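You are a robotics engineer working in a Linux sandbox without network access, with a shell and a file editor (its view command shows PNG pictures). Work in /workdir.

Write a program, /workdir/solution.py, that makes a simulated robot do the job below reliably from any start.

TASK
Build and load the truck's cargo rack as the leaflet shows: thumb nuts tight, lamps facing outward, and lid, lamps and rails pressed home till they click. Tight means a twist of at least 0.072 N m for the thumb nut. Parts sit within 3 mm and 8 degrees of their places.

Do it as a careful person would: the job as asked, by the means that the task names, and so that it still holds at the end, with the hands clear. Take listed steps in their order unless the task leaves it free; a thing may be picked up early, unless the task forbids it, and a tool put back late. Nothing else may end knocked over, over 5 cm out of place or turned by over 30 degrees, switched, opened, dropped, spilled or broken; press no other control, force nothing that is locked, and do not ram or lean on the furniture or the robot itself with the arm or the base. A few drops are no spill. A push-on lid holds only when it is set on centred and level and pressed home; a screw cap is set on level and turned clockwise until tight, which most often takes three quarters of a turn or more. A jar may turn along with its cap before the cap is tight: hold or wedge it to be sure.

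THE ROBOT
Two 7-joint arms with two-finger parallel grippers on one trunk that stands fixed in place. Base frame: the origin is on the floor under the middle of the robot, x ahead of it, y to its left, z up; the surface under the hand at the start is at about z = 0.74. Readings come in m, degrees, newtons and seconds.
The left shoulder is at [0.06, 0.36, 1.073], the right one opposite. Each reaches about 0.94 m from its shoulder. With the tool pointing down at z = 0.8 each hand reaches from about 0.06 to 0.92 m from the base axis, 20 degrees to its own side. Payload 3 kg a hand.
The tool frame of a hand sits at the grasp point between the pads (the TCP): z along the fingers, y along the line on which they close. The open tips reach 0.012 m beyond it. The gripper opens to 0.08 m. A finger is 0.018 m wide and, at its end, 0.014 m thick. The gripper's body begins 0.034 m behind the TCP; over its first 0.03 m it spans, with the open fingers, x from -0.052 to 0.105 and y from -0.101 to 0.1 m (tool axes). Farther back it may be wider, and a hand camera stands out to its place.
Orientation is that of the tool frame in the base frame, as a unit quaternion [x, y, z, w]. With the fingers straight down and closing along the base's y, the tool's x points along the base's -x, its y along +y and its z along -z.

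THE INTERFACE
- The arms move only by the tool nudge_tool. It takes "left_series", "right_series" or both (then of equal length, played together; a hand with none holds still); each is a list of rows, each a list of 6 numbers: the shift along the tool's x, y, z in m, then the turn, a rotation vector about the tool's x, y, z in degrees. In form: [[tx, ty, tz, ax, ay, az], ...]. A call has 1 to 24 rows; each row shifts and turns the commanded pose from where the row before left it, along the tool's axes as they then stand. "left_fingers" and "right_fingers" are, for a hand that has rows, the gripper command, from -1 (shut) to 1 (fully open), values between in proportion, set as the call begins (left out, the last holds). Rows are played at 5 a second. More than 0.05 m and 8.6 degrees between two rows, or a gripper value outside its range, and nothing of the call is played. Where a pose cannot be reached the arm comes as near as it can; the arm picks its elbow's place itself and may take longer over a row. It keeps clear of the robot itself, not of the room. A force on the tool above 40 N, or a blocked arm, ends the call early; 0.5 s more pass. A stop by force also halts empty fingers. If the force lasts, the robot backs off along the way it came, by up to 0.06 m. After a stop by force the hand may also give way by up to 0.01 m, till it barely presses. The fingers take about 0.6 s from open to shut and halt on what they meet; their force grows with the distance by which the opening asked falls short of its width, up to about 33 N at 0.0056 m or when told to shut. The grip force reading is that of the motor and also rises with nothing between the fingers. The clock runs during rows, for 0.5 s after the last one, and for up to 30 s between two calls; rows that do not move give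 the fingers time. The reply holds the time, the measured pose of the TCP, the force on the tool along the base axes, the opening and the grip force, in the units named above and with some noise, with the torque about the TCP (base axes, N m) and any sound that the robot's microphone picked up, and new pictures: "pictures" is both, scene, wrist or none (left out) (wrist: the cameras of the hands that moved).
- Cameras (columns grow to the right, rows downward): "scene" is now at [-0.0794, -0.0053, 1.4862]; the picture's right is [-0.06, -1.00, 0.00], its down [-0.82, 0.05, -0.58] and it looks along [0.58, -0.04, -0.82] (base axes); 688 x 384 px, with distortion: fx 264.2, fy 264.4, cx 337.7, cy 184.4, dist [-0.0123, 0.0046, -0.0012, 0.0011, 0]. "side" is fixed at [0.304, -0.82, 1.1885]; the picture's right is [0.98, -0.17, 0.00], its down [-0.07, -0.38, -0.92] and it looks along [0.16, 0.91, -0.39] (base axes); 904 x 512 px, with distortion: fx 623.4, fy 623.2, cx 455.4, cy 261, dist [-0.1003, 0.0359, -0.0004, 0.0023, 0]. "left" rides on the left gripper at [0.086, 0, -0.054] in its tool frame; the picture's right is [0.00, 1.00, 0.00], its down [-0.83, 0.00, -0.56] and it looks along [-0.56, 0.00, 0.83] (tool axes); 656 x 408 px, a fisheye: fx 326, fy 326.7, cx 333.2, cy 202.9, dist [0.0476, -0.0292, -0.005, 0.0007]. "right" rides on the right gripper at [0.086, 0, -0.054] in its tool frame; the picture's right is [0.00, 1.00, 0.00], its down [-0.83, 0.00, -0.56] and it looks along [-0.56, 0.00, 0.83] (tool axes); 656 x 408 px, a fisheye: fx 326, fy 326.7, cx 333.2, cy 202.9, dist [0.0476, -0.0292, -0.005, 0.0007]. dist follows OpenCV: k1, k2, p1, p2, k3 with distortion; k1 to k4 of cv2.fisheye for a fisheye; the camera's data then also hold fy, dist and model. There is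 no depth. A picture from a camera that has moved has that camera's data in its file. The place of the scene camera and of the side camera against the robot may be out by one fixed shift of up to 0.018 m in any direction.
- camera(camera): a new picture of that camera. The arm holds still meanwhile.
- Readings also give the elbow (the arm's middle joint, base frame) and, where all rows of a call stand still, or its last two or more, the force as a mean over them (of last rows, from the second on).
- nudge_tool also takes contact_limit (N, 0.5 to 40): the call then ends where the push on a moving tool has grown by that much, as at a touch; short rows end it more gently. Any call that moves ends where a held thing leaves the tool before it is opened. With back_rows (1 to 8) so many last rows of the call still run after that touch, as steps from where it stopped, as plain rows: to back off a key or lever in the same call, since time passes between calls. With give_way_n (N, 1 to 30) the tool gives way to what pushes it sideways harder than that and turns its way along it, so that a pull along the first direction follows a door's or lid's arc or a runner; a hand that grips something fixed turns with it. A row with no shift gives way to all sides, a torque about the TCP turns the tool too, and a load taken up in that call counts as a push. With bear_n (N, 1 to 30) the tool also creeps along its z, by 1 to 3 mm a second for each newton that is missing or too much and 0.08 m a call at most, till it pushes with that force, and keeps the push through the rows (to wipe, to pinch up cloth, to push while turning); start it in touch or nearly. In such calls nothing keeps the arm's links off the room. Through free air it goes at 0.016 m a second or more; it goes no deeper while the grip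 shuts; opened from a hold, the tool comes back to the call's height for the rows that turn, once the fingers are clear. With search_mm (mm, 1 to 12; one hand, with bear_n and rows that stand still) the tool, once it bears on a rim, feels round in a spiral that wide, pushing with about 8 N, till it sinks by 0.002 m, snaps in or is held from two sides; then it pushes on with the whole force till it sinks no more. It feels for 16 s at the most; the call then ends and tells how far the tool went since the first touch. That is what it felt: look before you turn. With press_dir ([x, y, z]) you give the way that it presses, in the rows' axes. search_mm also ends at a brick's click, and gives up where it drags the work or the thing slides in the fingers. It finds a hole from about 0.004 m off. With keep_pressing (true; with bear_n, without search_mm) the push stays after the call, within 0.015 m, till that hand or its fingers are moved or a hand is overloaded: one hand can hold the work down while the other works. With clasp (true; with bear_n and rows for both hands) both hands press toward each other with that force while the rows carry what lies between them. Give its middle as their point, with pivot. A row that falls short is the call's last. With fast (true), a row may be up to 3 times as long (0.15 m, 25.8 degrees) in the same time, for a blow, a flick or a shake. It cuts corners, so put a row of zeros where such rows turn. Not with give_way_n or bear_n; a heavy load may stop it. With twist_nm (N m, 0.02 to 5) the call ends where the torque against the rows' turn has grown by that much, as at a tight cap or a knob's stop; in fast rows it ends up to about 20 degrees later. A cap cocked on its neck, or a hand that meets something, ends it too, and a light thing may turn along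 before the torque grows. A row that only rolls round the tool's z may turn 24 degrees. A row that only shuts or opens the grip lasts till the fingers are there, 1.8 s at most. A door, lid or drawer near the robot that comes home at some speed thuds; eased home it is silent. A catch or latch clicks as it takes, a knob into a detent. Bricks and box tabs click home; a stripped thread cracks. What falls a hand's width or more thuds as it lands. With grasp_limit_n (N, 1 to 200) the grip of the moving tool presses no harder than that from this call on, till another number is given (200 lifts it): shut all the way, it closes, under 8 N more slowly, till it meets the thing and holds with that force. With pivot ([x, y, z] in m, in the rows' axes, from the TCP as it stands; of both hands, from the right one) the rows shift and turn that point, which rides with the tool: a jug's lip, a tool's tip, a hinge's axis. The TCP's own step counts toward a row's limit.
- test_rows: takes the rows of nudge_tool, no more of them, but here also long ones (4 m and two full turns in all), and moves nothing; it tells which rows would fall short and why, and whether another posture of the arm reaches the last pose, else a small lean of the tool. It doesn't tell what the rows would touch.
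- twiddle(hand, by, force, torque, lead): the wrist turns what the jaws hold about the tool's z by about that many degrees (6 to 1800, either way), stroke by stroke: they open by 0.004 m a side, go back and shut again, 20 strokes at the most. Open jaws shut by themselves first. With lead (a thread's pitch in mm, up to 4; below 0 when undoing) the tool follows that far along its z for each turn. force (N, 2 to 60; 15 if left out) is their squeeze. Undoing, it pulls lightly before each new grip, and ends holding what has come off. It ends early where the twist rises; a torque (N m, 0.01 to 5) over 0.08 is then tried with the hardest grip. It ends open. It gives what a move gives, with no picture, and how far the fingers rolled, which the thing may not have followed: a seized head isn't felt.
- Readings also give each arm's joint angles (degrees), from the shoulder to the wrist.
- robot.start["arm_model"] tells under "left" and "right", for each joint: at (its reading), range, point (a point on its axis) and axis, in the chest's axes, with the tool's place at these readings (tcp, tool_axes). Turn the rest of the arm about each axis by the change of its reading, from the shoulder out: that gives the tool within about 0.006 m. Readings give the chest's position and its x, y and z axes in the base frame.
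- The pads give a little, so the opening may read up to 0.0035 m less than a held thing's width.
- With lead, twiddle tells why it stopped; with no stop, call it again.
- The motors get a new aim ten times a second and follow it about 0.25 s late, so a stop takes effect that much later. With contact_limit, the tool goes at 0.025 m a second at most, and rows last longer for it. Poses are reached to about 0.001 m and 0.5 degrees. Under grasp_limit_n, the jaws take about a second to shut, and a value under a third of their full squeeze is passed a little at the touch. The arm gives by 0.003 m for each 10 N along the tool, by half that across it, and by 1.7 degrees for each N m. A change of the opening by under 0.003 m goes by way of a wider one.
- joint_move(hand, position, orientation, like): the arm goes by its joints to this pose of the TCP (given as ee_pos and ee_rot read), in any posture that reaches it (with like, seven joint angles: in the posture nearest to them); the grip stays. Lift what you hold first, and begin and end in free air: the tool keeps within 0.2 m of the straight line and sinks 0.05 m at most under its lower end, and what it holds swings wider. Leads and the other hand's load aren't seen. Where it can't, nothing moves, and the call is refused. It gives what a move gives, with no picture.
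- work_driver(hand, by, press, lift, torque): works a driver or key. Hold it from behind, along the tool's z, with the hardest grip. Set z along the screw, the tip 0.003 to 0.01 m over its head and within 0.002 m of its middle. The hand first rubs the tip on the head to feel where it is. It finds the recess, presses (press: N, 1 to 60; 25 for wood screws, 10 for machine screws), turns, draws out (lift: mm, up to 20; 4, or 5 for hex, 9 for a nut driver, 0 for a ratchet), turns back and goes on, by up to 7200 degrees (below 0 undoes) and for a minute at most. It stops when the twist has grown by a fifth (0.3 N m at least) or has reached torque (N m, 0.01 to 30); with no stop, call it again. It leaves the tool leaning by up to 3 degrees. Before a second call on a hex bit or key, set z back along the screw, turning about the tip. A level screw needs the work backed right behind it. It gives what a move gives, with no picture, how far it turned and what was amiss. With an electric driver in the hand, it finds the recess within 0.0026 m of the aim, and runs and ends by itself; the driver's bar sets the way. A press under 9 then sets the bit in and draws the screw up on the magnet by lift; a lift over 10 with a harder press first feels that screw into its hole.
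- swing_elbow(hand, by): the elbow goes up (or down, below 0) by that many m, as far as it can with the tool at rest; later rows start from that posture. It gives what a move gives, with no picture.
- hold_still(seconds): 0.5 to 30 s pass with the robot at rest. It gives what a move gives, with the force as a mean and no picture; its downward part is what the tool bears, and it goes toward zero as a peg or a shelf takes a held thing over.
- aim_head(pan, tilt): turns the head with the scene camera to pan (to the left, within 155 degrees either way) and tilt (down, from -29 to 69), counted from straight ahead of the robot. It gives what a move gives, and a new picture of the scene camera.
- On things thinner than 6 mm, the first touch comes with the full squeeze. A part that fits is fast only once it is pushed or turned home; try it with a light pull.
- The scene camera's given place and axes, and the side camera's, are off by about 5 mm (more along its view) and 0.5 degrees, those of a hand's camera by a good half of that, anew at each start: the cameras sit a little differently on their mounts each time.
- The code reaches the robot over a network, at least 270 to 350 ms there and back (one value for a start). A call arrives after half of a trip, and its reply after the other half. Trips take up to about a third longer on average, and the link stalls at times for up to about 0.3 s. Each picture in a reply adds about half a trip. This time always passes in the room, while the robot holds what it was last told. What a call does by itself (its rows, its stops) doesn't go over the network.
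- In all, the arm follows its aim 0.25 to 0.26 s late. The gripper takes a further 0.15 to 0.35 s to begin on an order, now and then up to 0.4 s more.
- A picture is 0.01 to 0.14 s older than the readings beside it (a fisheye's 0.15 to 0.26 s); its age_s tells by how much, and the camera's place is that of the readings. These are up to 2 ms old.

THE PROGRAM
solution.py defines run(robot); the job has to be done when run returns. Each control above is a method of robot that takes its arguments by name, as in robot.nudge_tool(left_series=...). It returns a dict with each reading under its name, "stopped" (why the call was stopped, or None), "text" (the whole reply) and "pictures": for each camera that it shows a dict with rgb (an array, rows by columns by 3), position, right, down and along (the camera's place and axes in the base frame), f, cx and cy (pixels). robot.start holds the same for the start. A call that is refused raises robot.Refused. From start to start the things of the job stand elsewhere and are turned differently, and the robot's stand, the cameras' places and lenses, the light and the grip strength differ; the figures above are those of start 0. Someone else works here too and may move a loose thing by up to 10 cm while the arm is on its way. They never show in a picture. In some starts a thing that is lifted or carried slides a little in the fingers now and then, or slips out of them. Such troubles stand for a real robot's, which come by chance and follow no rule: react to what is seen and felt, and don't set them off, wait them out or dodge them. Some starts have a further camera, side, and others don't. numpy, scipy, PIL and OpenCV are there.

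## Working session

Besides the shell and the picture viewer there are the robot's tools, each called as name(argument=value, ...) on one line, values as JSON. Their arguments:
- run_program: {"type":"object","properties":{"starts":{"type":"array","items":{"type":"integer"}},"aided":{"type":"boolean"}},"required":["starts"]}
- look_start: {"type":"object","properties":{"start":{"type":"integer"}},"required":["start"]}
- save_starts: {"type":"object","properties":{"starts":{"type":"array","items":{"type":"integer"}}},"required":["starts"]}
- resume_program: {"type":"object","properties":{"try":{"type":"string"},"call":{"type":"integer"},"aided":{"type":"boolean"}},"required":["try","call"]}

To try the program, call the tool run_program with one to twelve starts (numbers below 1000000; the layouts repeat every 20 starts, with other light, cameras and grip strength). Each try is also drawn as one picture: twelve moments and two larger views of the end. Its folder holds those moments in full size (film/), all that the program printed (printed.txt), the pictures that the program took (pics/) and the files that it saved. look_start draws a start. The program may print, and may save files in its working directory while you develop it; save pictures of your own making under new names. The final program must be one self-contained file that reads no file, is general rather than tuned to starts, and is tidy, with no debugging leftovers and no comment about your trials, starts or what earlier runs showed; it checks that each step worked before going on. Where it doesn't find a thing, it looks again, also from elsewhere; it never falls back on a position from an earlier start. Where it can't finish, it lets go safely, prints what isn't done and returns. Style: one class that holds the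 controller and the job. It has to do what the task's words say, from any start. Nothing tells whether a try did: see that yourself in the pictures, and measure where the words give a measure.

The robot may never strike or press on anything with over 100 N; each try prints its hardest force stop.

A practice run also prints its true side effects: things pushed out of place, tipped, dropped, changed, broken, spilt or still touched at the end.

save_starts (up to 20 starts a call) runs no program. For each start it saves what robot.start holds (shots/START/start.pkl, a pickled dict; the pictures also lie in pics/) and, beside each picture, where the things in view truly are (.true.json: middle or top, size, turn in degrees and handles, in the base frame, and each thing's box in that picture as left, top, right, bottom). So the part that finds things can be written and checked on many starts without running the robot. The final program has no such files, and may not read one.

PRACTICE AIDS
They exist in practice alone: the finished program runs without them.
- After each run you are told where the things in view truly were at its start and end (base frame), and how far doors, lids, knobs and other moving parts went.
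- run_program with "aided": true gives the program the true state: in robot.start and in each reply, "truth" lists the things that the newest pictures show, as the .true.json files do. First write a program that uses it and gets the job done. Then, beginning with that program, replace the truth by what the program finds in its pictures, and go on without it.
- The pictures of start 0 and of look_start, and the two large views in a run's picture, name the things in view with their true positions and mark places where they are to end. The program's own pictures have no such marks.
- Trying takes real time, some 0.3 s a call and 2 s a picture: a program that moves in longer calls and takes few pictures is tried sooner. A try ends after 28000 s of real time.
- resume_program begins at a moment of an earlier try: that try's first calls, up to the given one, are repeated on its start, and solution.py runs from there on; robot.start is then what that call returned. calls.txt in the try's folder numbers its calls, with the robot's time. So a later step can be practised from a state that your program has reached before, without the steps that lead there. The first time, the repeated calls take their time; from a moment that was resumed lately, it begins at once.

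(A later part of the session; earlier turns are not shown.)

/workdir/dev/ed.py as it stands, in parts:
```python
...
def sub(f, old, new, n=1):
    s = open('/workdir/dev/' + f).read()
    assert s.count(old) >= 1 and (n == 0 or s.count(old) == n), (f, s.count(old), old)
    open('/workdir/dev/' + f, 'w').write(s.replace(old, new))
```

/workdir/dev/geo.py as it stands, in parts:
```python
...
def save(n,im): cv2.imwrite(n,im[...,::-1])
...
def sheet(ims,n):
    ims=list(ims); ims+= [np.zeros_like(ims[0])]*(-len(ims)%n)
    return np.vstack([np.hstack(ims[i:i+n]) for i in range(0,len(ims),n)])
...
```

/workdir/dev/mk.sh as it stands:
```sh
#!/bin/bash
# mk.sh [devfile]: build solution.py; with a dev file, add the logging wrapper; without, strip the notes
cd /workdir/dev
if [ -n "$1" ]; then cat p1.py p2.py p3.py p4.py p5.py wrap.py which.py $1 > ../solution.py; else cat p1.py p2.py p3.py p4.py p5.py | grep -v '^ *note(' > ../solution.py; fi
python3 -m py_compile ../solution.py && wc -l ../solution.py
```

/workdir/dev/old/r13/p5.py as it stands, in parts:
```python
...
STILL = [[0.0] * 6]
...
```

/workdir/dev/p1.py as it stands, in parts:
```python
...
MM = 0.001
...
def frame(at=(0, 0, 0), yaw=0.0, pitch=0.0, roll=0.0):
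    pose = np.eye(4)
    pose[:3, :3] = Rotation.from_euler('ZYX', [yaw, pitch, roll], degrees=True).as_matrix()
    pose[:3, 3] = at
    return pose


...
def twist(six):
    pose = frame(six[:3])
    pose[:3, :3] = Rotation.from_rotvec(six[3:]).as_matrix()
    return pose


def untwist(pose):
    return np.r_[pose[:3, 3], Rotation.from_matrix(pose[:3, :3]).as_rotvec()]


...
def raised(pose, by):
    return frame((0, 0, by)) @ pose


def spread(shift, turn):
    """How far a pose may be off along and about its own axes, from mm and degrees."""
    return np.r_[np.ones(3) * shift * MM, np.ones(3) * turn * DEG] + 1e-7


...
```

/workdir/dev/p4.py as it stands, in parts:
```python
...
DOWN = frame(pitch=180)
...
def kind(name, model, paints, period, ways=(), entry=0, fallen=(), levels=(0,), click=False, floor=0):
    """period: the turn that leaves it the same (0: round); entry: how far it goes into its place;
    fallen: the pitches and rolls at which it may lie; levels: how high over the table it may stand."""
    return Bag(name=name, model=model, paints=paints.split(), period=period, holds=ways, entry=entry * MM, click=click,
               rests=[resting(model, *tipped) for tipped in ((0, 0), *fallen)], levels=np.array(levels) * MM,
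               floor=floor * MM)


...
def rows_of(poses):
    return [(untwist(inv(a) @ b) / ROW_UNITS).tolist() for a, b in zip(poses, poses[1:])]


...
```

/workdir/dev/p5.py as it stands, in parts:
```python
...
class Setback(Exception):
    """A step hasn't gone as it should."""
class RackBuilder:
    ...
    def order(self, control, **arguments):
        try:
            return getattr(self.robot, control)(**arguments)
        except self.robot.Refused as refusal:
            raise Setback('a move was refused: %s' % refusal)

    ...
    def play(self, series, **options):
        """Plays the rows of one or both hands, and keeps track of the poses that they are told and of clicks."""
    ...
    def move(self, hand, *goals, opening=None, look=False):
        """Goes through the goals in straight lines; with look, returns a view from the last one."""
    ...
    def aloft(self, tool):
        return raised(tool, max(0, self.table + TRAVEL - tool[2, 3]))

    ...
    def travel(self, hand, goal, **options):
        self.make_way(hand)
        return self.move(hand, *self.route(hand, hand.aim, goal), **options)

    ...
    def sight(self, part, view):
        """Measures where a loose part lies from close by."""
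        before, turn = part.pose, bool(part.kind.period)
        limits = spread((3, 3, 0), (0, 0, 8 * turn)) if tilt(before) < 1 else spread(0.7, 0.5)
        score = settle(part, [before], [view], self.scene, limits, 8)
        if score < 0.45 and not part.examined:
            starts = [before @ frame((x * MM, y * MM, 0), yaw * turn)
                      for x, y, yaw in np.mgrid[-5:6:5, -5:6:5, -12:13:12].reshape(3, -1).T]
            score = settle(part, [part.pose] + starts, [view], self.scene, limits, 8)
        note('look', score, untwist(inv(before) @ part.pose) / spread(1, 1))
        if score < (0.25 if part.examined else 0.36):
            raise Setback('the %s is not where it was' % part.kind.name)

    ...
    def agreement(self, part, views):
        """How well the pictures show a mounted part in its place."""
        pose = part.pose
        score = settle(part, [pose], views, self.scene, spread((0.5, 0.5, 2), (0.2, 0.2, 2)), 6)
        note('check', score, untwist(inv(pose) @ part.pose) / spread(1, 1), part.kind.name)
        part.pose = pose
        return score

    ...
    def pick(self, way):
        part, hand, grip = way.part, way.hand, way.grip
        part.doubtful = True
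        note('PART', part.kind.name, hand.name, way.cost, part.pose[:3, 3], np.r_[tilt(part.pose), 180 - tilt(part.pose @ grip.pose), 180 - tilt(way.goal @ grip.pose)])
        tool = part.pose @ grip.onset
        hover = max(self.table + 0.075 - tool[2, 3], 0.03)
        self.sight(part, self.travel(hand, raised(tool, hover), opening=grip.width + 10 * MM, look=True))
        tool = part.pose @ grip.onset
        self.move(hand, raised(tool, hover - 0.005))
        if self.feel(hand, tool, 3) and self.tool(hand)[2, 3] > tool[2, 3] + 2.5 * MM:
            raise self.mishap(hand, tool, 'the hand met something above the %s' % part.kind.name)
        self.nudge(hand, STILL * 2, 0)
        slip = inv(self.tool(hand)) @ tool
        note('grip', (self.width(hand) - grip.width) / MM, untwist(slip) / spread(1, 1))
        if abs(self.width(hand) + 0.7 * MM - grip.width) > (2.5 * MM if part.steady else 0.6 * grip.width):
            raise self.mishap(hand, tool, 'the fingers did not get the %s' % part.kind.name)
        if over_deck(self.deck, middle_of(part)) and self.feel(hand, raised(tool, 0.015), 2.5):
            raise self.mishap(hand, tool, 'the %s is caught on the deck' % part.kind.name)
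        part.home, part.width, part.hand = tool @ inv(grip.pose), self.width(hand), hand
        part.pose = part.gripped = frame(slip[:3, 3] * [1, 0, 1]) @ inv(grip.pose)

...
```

View /workdir/start0/pics/000_scene.png

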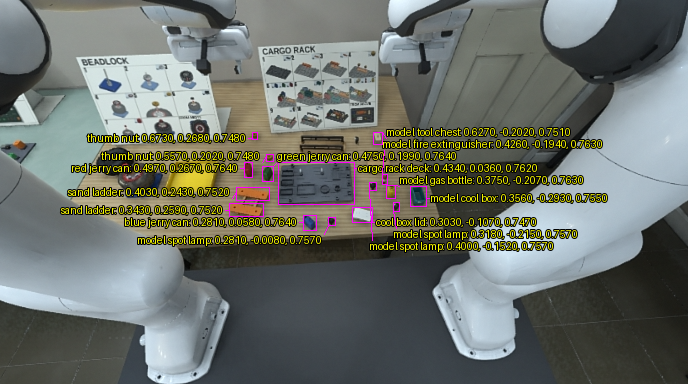

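```bash
cd /workdir; ls runs/017_start20 runs/017_start20/film; cd dev; python3 sm.py -q '017_start2[01]' | cut -c1-220 | head -120
```

```text
runs/017_start20:
calls.txt
film
film.png
log.pkl
pics
printed.txt
solution.py
trace.txt

runs/017_start20/film:
00_0s.png
01_79s.png
02_149s.png
03_250s.png
04_399s.png
05_625s.png
06_973s.png
07_1218s.png
08_1505s.png
09_1862s.png
10_2295s.png
11_2792s.png
== 017_start20
 23 ladder r c10 L0.67 G-0.9 DROP:sand ladder 0.9254 [0.458 0.07 0.865] !!30 dropped on purpose D0.70
      42 EXAMINE sand ladder [0.318 0.05 0.742] [0.763 318 46.5 743 0.00 -0.00 1]
      55 EXAMINE blue can [0.281 0.06 0.763] [0.59 281 59.1 764 0.00 -0.01 1] [0.261 280 59.8 758 -0.994 -0.107 0.02] [0.259 279 60.1 758 0.99 0.0985 -0.103]
      68 EXAMINE lamp [0.282 -0.01 0.757] [0.556 283 -9.05 757 0.01 -0.00 1] !!68 no hand can take the sand ladder as it lies D0.70 !!76 no hand can take the sand ladder as it lies D0.69 !!86 no hand can take the sand la
138 blue   l c10 L0.53 G0.3 DROP:blue can -0.06659 [0.28 0.06 0.859] !!144 dropped on purpose D0.66
      156 EXAMINE blue can [0.281 0.06 0.764] [0.607 280 58.6 764 0.00 -0.00 1] [0.289 280 61.5 759 0.993 0.04 -0.107] [0.286 280 60.8 758 -0.997 -0.05 0.05]
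198 box    r c6 lean15>15 L-0.39(-6.1,6.1,-13.7) !!198 the cool box is not where it was D0.61
      210 EXAMINE cool box [0.454 -0.31 0.754] [0.496 454 -309 755 0.00 -0.02 1] [0.492 454 -309 755 -0.00 0.02 1] [0.352 454 -309 753 0.02 0.06 -0.998]
213 box    r c1 L0.49 G-0.1 DROP:cool box 0.5087 [0.428 -0.118 0.865] !!219 dropped on purpose D0.60
      231 EXAMINE cool box [0.423 -0.107 0.764] [0.218 423 -105 759 0.09 0.06 0.994] [0.199 423 -106 762 -0.158 -0.0966 -0.983]
      234 EXAMINE cool box [0.415 -0.02 0.865] [0.251 424 -106 756 -0.243 0.00 -0.97] ELBOW:0.1048 ELBOW:0.05169 [-0.01 -0.199 -0.2 0.114 -0.00 0.00]
      238 EXAMINE cool box [0.434 0.03 0.74] [0.00 471 27.9 738 0.07 0.432 -0.899] [-0.177 404 64.3 773 -0.00 0.05 0.998] !!238 no cool box is in sight D0.58
      250 EXAMINE cool box [0.423 -0.107 0.764] [0.225 423 -99.8 756 0.836 -0.328 -0.439] [0.209 423 -106 759 0.05 0.02 0.999] ELBOW:0.1284 ELBOW:0.02812 [-0.875 0.699 0.697 -0.00 0.00 0.114]
      254 EXAMINE cool box [0.415 -0.02 0.865] [0.246 422 -110 754 0.254 -0.428 -0.867]
      257 EXAMINE cool box [0.434 0.03 0.74] [0.274 468 19.6 742 -0.03 0.965 0.261] [-0.173 403 64 775 -0.00 0.0979 0.995]
260 box    r c52 TILT75 lean15>60 L0.03 !!260 the cool box is not where it was D0.59 ELBOW:0.1347 ELBOW:0.04912 [0.297 -0.05 -0.499 0.07 -0.09 -0.00]
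      273 EXAMINE cool box [0.423 -0.108 0.762] [0.231 426 -99.2 759 0.934 -0.289 -0.208]
      276 EXAMINE cool box [0.415 -0.02 0.865] [0.262 422 -107 758 -0.124 0.225 -0.967] ELBOW:0.1451 ELBOW:0.01884 [-0.506 -0.07 0.499 -0.00 -0.00 -0.00]
      280 EXAMINE cool box [0.434 0.03 0.74] [0.278 468 7.13 736 0.0971 0.533 0.841] [-0.171 404 64.1 773 -0.01 0.05 0.999]
283 box    r c49 TILT33 lean6>32 L0.13 !!283 the cool box is not where it was D0.59
      295 EXAMINE cool box [0.423 -0.108 0.763] [0.278 423 -106 764 -0.154 -0.145 0.977] ELBOW:0.1641 ELBOW:0.1 [-0.603 -0.199 0.497 -0.229 -0.458 0.229]
300 box    l c5 TILT12 lean17>6 L0.23 !!301 the cool box is not where it was GIVEUP:cool box ELBOW:0.1623 ELBOW:0.09029 [0.204 -0.5 -0.196 -0.00 0.00 0.115]
308 lid    l c1 L0.70 G-1.2(-2.2,0.8,-1.4) D0.48 H0.48 @1.3,-1.3,22.9 D0.52 C0.14(0.0,-1.2,-2.9,-0.2) D0.51 C0.07(-0.4,0.6,2.5,-0.9) !!324 the lid is not in its place D0.59 ELBOW:0.1085 ELBOW:0.05761 [0.00 0.2 -0.00 -0.1
      337 EXAMINE lid [0.402 0.07 0.762] [0.652 402 68 763 0.00 -0.01 1] [0.568 402 68 770 0.00 0.02 -1] [0.08 403 65.3 793 0.101 0.02 0.995]
      351 EXAMINE lid [0.496 0.266 0.747] [0.728 496 267 747 -0.00 0.00 1] [0.648 496 267 755 -0.00 0.00 -1] ELBOW:0.167 ELBOW:0.06724 [0.754 0.686 0.401 -0.141 0.08 -0.00]
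355 lid    l c0 L0.72 G-1.1 THUD !!359 stopped in row 14 (left hand): the held thing left the tool; D0.60
      371 EXAMINE lid [0.473 0.215 0.748] [0.746 473 216 747 0.00 0.00 1] [0.665 473 216 755 -0.00 0.01 -1]
374 lid    l c7 lean30>30 L0.64 G-0.9 D0.44 H0.36 @12.5,-0.0,20.5 D0.43 C0.15(4.2,0.3,5.1,0.1) D0.50 !!389 the lid is not in its place D0.58 ELBOW:0.1049 ELBOW:0.05771 [0.0977 0.4 0.02 -0.00 -0.00 0.00]
      402 EXAMINE lid [0.403 0.07 0.761] [0.667 403 66.5 761 0.00 -0.01 1] [0.579 403 66.4 769 -0.00 -0.02 -1] [0.09 404 64.3 792 0.08 -0.01 0.996] ELBOW:0.1056 ELBOW:0.03963 [-0.204 0.09 0.00 0.00 -0.00 -0.00]
      417 EXAMINE lid [0.496 0.266 0.747] [0.749 495 266 747 0.00 0.00 1] [0.667 495 266 755 0.00 -0.00 -1] ELBOW:0.1591 ELBOW:0.05789 [0.307 0.07 0.301 -0.11 -0.03 -0.00]
421 lid    l c0 L0.72 G-1.3 D0.46 H0.50 @0.0,-0.7,24.6 D0.50 D0.50 !!436 the lid is not in its place D0.58 ELBOW:0.2223 ELBOW:0.06088 [-0.484 -0.155 0.502 -0.115 -0.01 -0.114]
      449 EXAMINE lid [0.403 0.07 0.761] [0.644 403 66.7 762 0.01 -0.00 1] [0.554 402 66.6 769 -0.00 -0.01 -1] [0.08 404 64.2 793 0.09 -0.03 0.996]
      463 EXAMINE lid [0.496 0.266 0.747] [0.743 497 266 747 0.00 0.00 1] [0.662 497 266 755 -0.00 0.00 -1]
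466 lid    l c0 L0.72 G-1.2 D0.43 H0.51 @0.6,-0.7,24.2 D0.51 D0.51 !!481 the lid is not in its place D0.57
      493 EXAMINE lid [0.403 0.07 0.761] [0.675 402 66.4 761 0.00 -0.00 1] [0.566 402 66.4 769 0.00 0.02 -1] [0.09 403 64.1 792 0.09 -0.02 0.996]
      507 EXAMINE lid [0.496 0.266 0.747] [0.756 496 266 747 -0.00 0.00 1] [0.671 496 266 755 -0.00 0.00 -1]
510 lid    l c0 L0.74 G-1.2 D0.48 H0.51 @0.6,-0.9,24.3 D0.49 D0.51 !!525 the lid is not in its place GIVEUP:lid
530 chest  r c8 L0.53 G-0.8 D0.48 H0.25 @0.5,0.8,0.1 @0.7,0.6,0.0 D0.55 ELBOW:0.1143 ELBOW:0.05832 [0.00 0.199 0.101 0.00 0.115 -0.114]
543 exting r c2 L0.53 G-0.9 DROP:extinguisher 0.2337 [0.419 -0.157 0.865] !!549 dropped on purpose D0.58
      561 EXAMINE extinguisher [0.498 -0.126 0.746] [0.521 498 -125 746 -0.937 0.349 -0.03]
      565 EXAMINE lamp [0.348 -0.171 0.748] [0.58 348 -170 748 0.07 -0.93 0.362] [0.515 353 -173 744 0.06 -0.104 0.993] [0.32 348 -170 749 -0.143 0.913 0.383] !!565 no hand can take the extinguisher as it lies D0.59 !!57
587 exting r c59 TILT92 lean7>30 L0.60 !!589 the hand met something above the extinguisher D0.59
      601 EXAMINE extinguisher [0.498 -0.126 0.747] [0.544 498 -125 747 -0.942 0.331 -0.05] !!601 no hand can take the extinguisher as it lies D0.58 !!609 no hand can take the extinguisher as it lies GIVEUP:extinguisher
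628 lamp   r c4 L0.62 G-1.8 D0.45 H0.48 SLID0.53(0.1,-0.5,-0.7) @0.5,-0.6,0.1* D0.56
640 lamp   r c15 TILT72 lean60>12 L0.64 !!642 the hand met something above the lamp D0.58
      654 EXAMINE lamp [0.348 -0.171 0.748] [0.552 348 -170 748 0.04 -0.928 0.37] [0.488 353 -173 744 0.04 -0.07 0.997] [0.348 347 -172 748 -0.956 -0.126 0.264]
658 lamp   r c4 L0.62 G-1.7 DROP:lamp 0.01167 [0.611 -0.121 0.865] !!662 a move was refused: row 1 steps farther than a row can; noth D0.58 ELBOW:0.1068 ELBOW:0.0598 [0.352 -0.462 0.502 -0.254 -0.03 -0.00]
      680 EXAMINE lamp [0.613 -0.121 0.757] [0.556 613 -121 757 0.00 0.00 1] ELBOW:0.1019 ELBOW:0.05724 [0.07 -0.578 0.2 0.112 -0.02 0.00]
697 lamp   r c8 TILT72 lean15>57 L0.52 G-1.8 D0.53 H0.41 @-0.8,0.5,0.3* D0.57 ELBOW:0.1135 ELBOW:0.09661 [-0.00 0.2 0.3 -0.115 -0.115 -0.00]
724 rail   l c0 L0.38 G0.2 D0.46 H0.44 SLID0.49(0.1,-0.1,-4.5) @-2.6,-0.6,-1.2* D0.57 ELBOW:0.1176 ELBOW:0.06864 [0.118 0.497 -0.499 -0.00 0.00 0.00]
738 rail   l c0 L0.37 G0.0 D0.51 H0.38 @2.4,-1.2,-9.9 D0.54 H0.39 @-2.0,-0.5,-0.8* D0.59
   final: lid 0.06, lid 0.19, lid 0.05, lid 0.20, lid 0.08, lid 0.21, lid 0.07, ches 0.60, bott 0.41, lamp 0.47, lamp 0.50, lamp 0.58, lamp 0.53, rail 0.48, rail 0.46
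== 017_start21
 10 ladder r c7 L0.63 G-1.0 DROP:sand ladder -0.1758 [0.348 0.226 0.846] THUD !!16 dropped on purpose D0.56
      29 EXAMINE sand ladder [0.351 0.226 0.752] [0.597 351 226 752 0.00 -0.01 1] ELBOW:0.1262 ELBOW:0.0216 [0.135 -0.794 -0.402 0.276 -0.307 0.13]
 70 nut    l c4 L0.61 G-0.6 DROP:thumb nut 0.04338 [0.537 0.261 0.865] THUD !!76 dropped on purpose D0.59
      88 EXAMINE thumb nut [0.534 0.24 0.753] [0.616 533 240 748 -0.00 -0.00 1] [0.594 533 240 754 0.00 0.01 -1] [0.518 535 239 749 -0.618 0.05 0.785]
103 blue   l c1 L0.53 G-0.3 D0.52 H0.22 @-0.1,0.6,0.0 @-0.3,0.4,0.0 D0.54 C0.30
128 red c  l c1 L0.60 G0.0 DROP:red can 0.8618 [0.434 0.103 0.865] !!134 dropped on purpose D0.55
      146 EXAMINE red can [0.394 0.13 0.757] [0.364 394 131 758 0.00 0.91 0.414] [0.261 395 131 751 0.08 0.972 0.223] [0.256 394 131 751 -0.05 -0.983 0.179]
150 red c  r c15 TILT66 lean0>66 L0.43 G-0.1
      162 EXAMINE red can [0.534 0.178 0.763] [0.468 532 178 756 0.01 -0.01 -1] [0.373 532 179 764 0.01 -0.03 0.999] [0.317 534 180 760 0.984 -0.02 -0.174]
165 red c  l c57 TILT179 lean30>61 L0.51 G-0.1
      175 EXAMINE red can [0.54 0.273 0.762] [0.601 537 271 757 -1 0.01 0.01] [0.473 537 271 757 0.999 -0.01 -0.04] [0.34 541 271 759 0.0979 0.04 0.994]
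178 red c  l c6 TILT90 lean30>60 L0.61 G-0.4
      188 EXAMINE red can [0.54 0.273 0.763] [0.598 539 272 764 0.01 -0.01 1] [0.352 537 270 761 -0.987 -0.03 0.157] [0.319 539 272 763 0.991 -0.01 0.131]
203 box    l c3 L0.42 G-0.1 D0.43 H0.28 @-0.5,0.3,0.8 @-0.0,-0.5,0.7 D0.50 C0.25(0.7,0.2,-2.4,0.2) D0.47 ELBOW:0.1409 ELBOW:0.04484 [-0.102 0.399 0.103 -0.00 0.115 0.00]
234 chest  l c9 L0.46 G-0.6 DROP:tool chest 0.5441 [0.405 -0.0956 0.865] !!241 dropped on purpose D0.53
      253 EXAMINE tool chest [0.427 -0.101 0.768] [0.577 427 -100 768 -0.623 0.01 -0.782] [0.351 428 -98.5 764 -0.982 0.06 0.179] [0.299 428 -98.8 770 -0.04 -0.122 0.992]
257 chest  l c93 TILT141 lean30>21 L0.63 !!260 the hand met something above the tool chest D0.52
      273 EXAMINE tool chest [0.427 -0.101 0.768] [0.584 427 -100 768 -0.62 0.02 -0.785] [0.352 429 -98.1 763 -0.991 0.02 0.134] [0.298 427 -98.6 770 -0.05 -0.14 0.989]
277 chest  l c85 TILT142 lean30>22 L0.64 G-1.0
      289 EXAMINE tool chest [0.54 0.273 0.751] [0.55 538 274 753 -0.03 -0.00 1] [0.544 538 274 749 -0.01 -0.00 -1] [0.481 539 273 751 -1 0.01 -0.01]
329 lamp   r c3 L0.55 G-1.5 DROP:lamp -0.1635 [0.409 -0.167 0.849] THUD !!335 dropped on purpose D0.53
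      347 EXAMINE lamp [0.412 -0.166 0.757] [0.556 412 -165 757 0.01 -0.00 1]
387 lamp   r c3 L0.55 G-1.7 DROP:lamp 0.328 [0.531 -0.118 0.865] !!391 a move was refused: row 1 steps farther than a row can; noth D0.53
      408 EXAMINE lamp [0.597 -0.119 0.757] [0.564 597 -119 756 0.01 -0.00 1] [0.374 601 -122 758 0.04 -0.746 0.665]
411 lamp   r c3 L0.57 G-1.5 D0.46 H0.49 SLID0.54(-1.0,0.5,0.3) @-0.7,0.3,0.4* D0.54
426 rail   r c0 L0.45(2.1,0.7,-0.2) G0.3 D0.40 H0.43 SLID0.48(0.2,-0.1,-4.6) @-1.3,-0.1,-0.8* D0.44
438 rail   r c4 L0.46 G0.2 D0.40 H0.45 SLID0.54(1.7,-0.2,-4.8) @1.6,0.9,-1.5* D0.48
   final: box 0.34, lid 0.71, ches 0.60, exti 0.46, bott 0.39, lamp 0.47, lamp 0.42, lamp 0.46, lamp 0.52, rail 0.43, rail 0.47
```

```bash
cd /workdir/dev; mkdir -p old/r17; cp p?.py old/r17/; cat ed.py; cat > e9.py <<'EOF'
from ed import sub
sub('p5.py','''        self.sight(part, self.travel(hand, raised(tool, hover), opening=grip.width + 10 * MM, look=True))
        tool = part.pose @ grip.onset
        self.move(hand, raised(tool, hover - 0.005))
''','''        self.sight(part, self.travel(hand, self.aloft(tool), opening=grip.width + 10 * MM, look=True))
        tool = part.pose @ grip.onset
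        if self.agreement(part, [self.move(hand, raised(tool, hover), look=True)]) < 0.2:
            raise Setback('the %s has moved' % part.kind.name)
''')
sub('p5.py','''(0.25 if part.examined else 0.36)''','''(0.22 if part.examined else 0.33)''')
EOF
python3 e9.py
cat > x7.py <<'EOF'
def DEV(job, robot):
    """two hands meeting in the air"""
    L, R = job.hands
    def pose(hand, lean, yaw, back):
        return frame((0.42, 0, 1.08)) @ frame(roll=-lean * hand.side) @ frame(yaw=yaw) @ DOWN @ frame((0, 0, -back))
    def go(a, b, n=22):
        ser = []
        for hand, g in ((L, a), (R, b)):
            ch = untwist(inv(hand.aim) @ g)
            ps = [frame(hand.aim[:3, 3] + (g - hand.aim)[:3, 3] * s) @ frame(-hand.aim[:3, 3]) @ hand.aim @ twist(np.r_[0, 0, 0, ch[3:] * s]) for s in (1 - np.cos(np.linspace(0, np.pi, n + 1))) / 2]
            ser.append((hand, rows_of(ps) + STILL * 2))
        return ser
    def show(tag, a, b):
        o = job.reading
        print(tag, o['stopped'], [np.round(untwist(inv(g) @ job.tool(h)) / spread(1, 1), 1).tolist() for h, g in ((L, a), (R, b))], o['left_joint angles'], o['right_joint angles'], o['left_elbow'], o['right_elbow'], o['left_ft_force'], o['right_ft_force'])
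    for lean, ya, yb, backs in ((0, -90, 90, None), (45, -90, 90, (0.02, 0.02)), (45, -90, 0, (0.018, 0.018)), (90, -90, 0, (0.003, 0.003)), (90, -45, 45, (0.003, 0.003))):
        far = [pose(h, lean, y, 0.1) if lean else frame((0, 0.2 * h.side, 0)) @ pose(h, 0, y, 0) for h, y in ((L, ya), (R, yb))]
        job.play(go(*far), fast=True, left_fingers=-0.4, right_fingers=-0.2); show('far', *far)
        if backs:
            near = [pose(h, lean, y, b) for h, y, b in zip((L, R), (ya, yb), backs)]
            ser = go(*near, 12)
            print(job.order('test_rows', **{h.name + '_series': r for h, r in ser})['text'][:300])
            job.play(ser, pictures='both'); show('near', *near)
            job.play(go(*far, 8))
EOF
./mk.sh x7.py
```

```text
"""tiny edit helper: sub(file, old, new)"""
def sub(f, old, new, n=1):
    s = open('/workdir/dev/' + f).read()
    assert s.count(old) >= 1 and (n == 0 or s.count(old) == n), (f, s.count(old), old)
    open('/workdir/dev/' + f, 'w').write(s.replace(old, new))
1571 ../solution.py
```

run_program(starts=[0], aided=true)

```text
start 0: the program ran to its end; ended at 57 s after 17 calls; force stops 0; side effects: none; picture: runs/018_start0/film.png
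truly, at the start (base frame, m): cargo rack deck middle [0.434, 0.036, 0.762], turned -91.0 degrees; sand ladder middle [0.343, 0.259, 0.752], turned -105.0 degrees; sand ladder middle [0.403, 0.243, 0.752], turned -105.0 degrees; red jerry can middle [0.497, 0.267, 0.764], turned 2.0 degrees; green jerry can middle [0.475, 0.199, 0.764], turned -18.0 degrees; blue jerry can middle [0.281, 0.058, 0.764], turned 45.0 degrees; model cool box middle [0.356, -0.293, 0.755], turned -180.0 degrees; model gas bottle middle [0.375, -0.207, 0.763], turned -154.0 degrees; model fire extinguisher middle [0.426, -0.194, 0.763], turned 55.0 degrees; model tool chest middle [0.627, -0.202, 0.751], turned -88.0 degrees; thumb nut middle [0.673, 0.268, 0.748], turned -54.0 degrees; thumb nut middle [0.557, 0.202, 0.748], turned -164.0 degrees; cool box lid middle [0.303, -0.107, 0.747], turned 70.0 degrees; model spot lamp middle [0.318, -0.215, 0.757], turned 44.0 degrees; model spot lamp middle [0.281, -0.008, 0.757], turned -33.0 degrees; model spot lamp middle [0.4, -0.152, 0.757], turned 2.0 degrees
truly, at the end (base frame, m): cargo rack deck middle [0.434, 0.036, 0.762], turned -91.0 degrees; sand ladder middle [0.343, 0.259, 0.752], turned -105.0 degrees; sand ladder middle [0.403, 0.243, 0.752], turned -105.0 degrees; red jerry can middle [0.497, 0.267, 0.764], turned 2.0 degrees; green jerry can middle [0.475, 0.199, 0.764], turned -18.0 degrees; blue jerry can middle [0.281, 0.058, 0.764], turned 45.0 degrees; model cool box middle [0.356, -0.293, 0.755], turned -180.0 degrees; model gas bottle middle [0.375, -0.207, 0.763], turned -154.0 degrees; model fire extinguisher middle [0.426, -0.194, 0.763], turned 55.0 degrees; model tool chest middle [0.627, -0.202, 0.751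], turned -88.0 degrees; thumb nut middle [0.673, 0.268, 0.748], turned -54.0 degrees; thumb nut middle [0.557, 0.202, 0.748], turned -164.0 degrees; cool box lid middle [0.303, -0.107, 0.747], turned 70.0 degrees; model spot lamp middle [0.318, -0.215, 0.757], turned 44.0 degrees; model spot lamp middle [0.281, -0.008, 0.757], turned -33.0 degrees; model spot lamp middle [0.4, -0.152, 0.757], turned 2.0 degrees
far None [[-0.8, 0.3, -0.5, -0.2, 0.1, 0.0], [0.0, 0.1, -0.2, 0.0, -0.2, 0.3]] [20.0, -27.6, 3.8, 145.0, 1.8, 62.4, -67.5] [18.9, -27.6, 4.6, 145.0, 2.6, 62.5, -67.9] [-0.0115, 0.3795, 1.393] [-0.0109, -0.3759, 1.3906] [0.0, -0.8, 0.3] [0.0, 0.2, 0.1]
far None [[-0.4, 0.1, -0.4, 0.0, -0.1, 0.0], [0.6, 0.2, -0.1, -0.1, 0.2, 0.0]] [37.9, -28.2, -8.6, 144.0, 47.3, 49.5, -87.8] [36.7, -28.1, -7.6, 144.1, 47.7, 49.9, -88.1] [0.0083, 0.4168, 1.3911] [0.0056, -0.4154, 1.3913] [1.0, -0.4, -0.9] [-0.3, 0.1, -0.5]
every row is in reach
near None [[-0.9, 0.7, -0.4, -0.1, 0.0, -0.0], [0.6, 0.5, -0.4, -0.0, 0.2, 0.1]] [43.3, -18.4, -5.9, 143.4, 57.2, 39.6, -93.7] [42.0, -18.5, -4.7, 143.6, 57.4, 39.8, -93.8] [0.0502, 0.3815, 1.4006] [0.0448, -0.3793, 1.3988] [0.4, 1.8, -0.2] [0.0, -2.5, -0.2]
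far None [[-0.5, -0.4, 0.4, 0.0, -0.1, 0.0], [0.4, -0.5, 0.4, -0.1, -0.1, -0.3]] [37.8, -28.2, -8.4, 144.1, 47.4, 49.5, -87.9] [24.9, -27.7, 2.5, 143.6, 53.2, 53.6, -2.0] [0.0064, 0.418, 1.3912] [-0.0099, -0.3898, 1.3911] [0.3, 0.3, 0.4] [0.0, 0.1, -0.6]
every row is in reach
near None [[-0.4, 0.2, -0.0, 0.0, -0.1, 0.0], [1.0, -0.6, 0.0, -0.2, -0.1, -0.1]] [43.4, -18.1, -5.7, 143.5, 57.7, 39.3, -94.1] [29.5, -18.3, 7.1, 143.2, 62.1, 42.6, -6.9] [0.0488, 0.3818, 1.3997] [0.0367, -0.3629, 1.399] [-0.2, -0.1, 0.0] [0.4, 0.7, -0.2]
far None [[0.2, 0.2, 0.4, -0.1, -0.1, -0.2], [0.1, -0.7, 0.0, 0.1, 0.0, -0.2]] [47.3, -16.4, -36.2, 154.8, 93.9, 75.0, -142.8] [30.1, -14.2, -19.7, 154.9, 95.7, 79.4, -52.7] [0.0785, 0.4136, 1.3932] [0.0721, -0.3867, 1.3974] [0.2, 0.3, 0.0] [0.7, -0.9, -0.6]
every row is in reach
near None [[-0.6, -0.1, -0.1, -0.1, -0.1, -0.2], [0.2, -0.4, 0.1, 0.1, 0.0, -0.2]] [54.4, -9.3, -27.8, 148.9, 109.2, 70.2, -145.0] [37.4, -8.4, -11.1, 149.1, 110.1, 72.4, -54.6] [0.1035, 0.3649, 1.3977] [0.0957, -0.3531, 1.3975] [-0.4, 0.6, 0.5] [0.0, 0.0, -0.1]
far None [[0.4, 0.2, -0.1, 0.0, -0.0, 0.2], [0.1, -0.2, -0.1, 0.1, -0.0, 0.2]] [47.2, -16.4, -36.1, 154.8, 93.7, 75.0, -98.2] [28.0, -13.9, -17.7, 154.9, 95.9, 80.0, -97.3] [0.0756, 0.4108, 1.3947] [0.072, -0.3829, 1.398] [-0.4, -1.0, 0.3] [-0.1, -0.3, -0.6]
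every row is in reach
near None [[-0.7, 2.0, -8.7, 0.0, -0.1, 0.2], [-0.4, -2.4, -9.8, 0.1, -0.1, 0.3]] [53.6, -9.4, -28.6, 149.3, 107.9, 71.1, -100.3] [34.5, -8.5, -10.0, 149.6, 109.0, 73.7, -98.9] [0.1021, 0.3704, 1.3979] [0.0927, -0.3531, 1.3976] [-0.3, 23.0, 1.3] [-0.2, -23.9, -0.6]
```

```bash
cd /workdir; ls runs/018_start0 runs/018_start0/pics; git status 2>/dev/null | head -2; grep -n "has moved" dev/p5.py
```

```text
runs/018_start0:
calls.txt
film
film.png
log.pkl
pics
printed.txt
solution.py
trace.txt

runs/018_start0/pics:
000_left.json
000_left.png
000_right.json
000_right.png
000_scene.json
000_scene.png
000_side.json
000_side.png
006_left.json
006_left.png
006_right.json
006_right.png
006_scene.json
006_scene.png
011_left.json
011_left.png
011_right.json
011_right.png
011_scene.json
011_scene.png
016_left.json
016_left.png
016_right.json
016_right.png
016_scene.json
016_scene.png
021_left.json
021_left.png
021_right.json
021_right.png
021_scene.json
021_scene.png
475:            raise Setback('the %s has moved' % part.kind.name)
```

```bash
cd /workdir/dev
python3 -c "
from geo import *
ims=[cv2.resize(cv2.imread('../runs/018_start0/pics/%s_%s.png'%(n,c))[...,::-1],(560,330)) for n in('006','011','016') for c in('scene','left','right')]
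save('../v/x.png',sheet(ims,3))"
```

```text
(no output)
```

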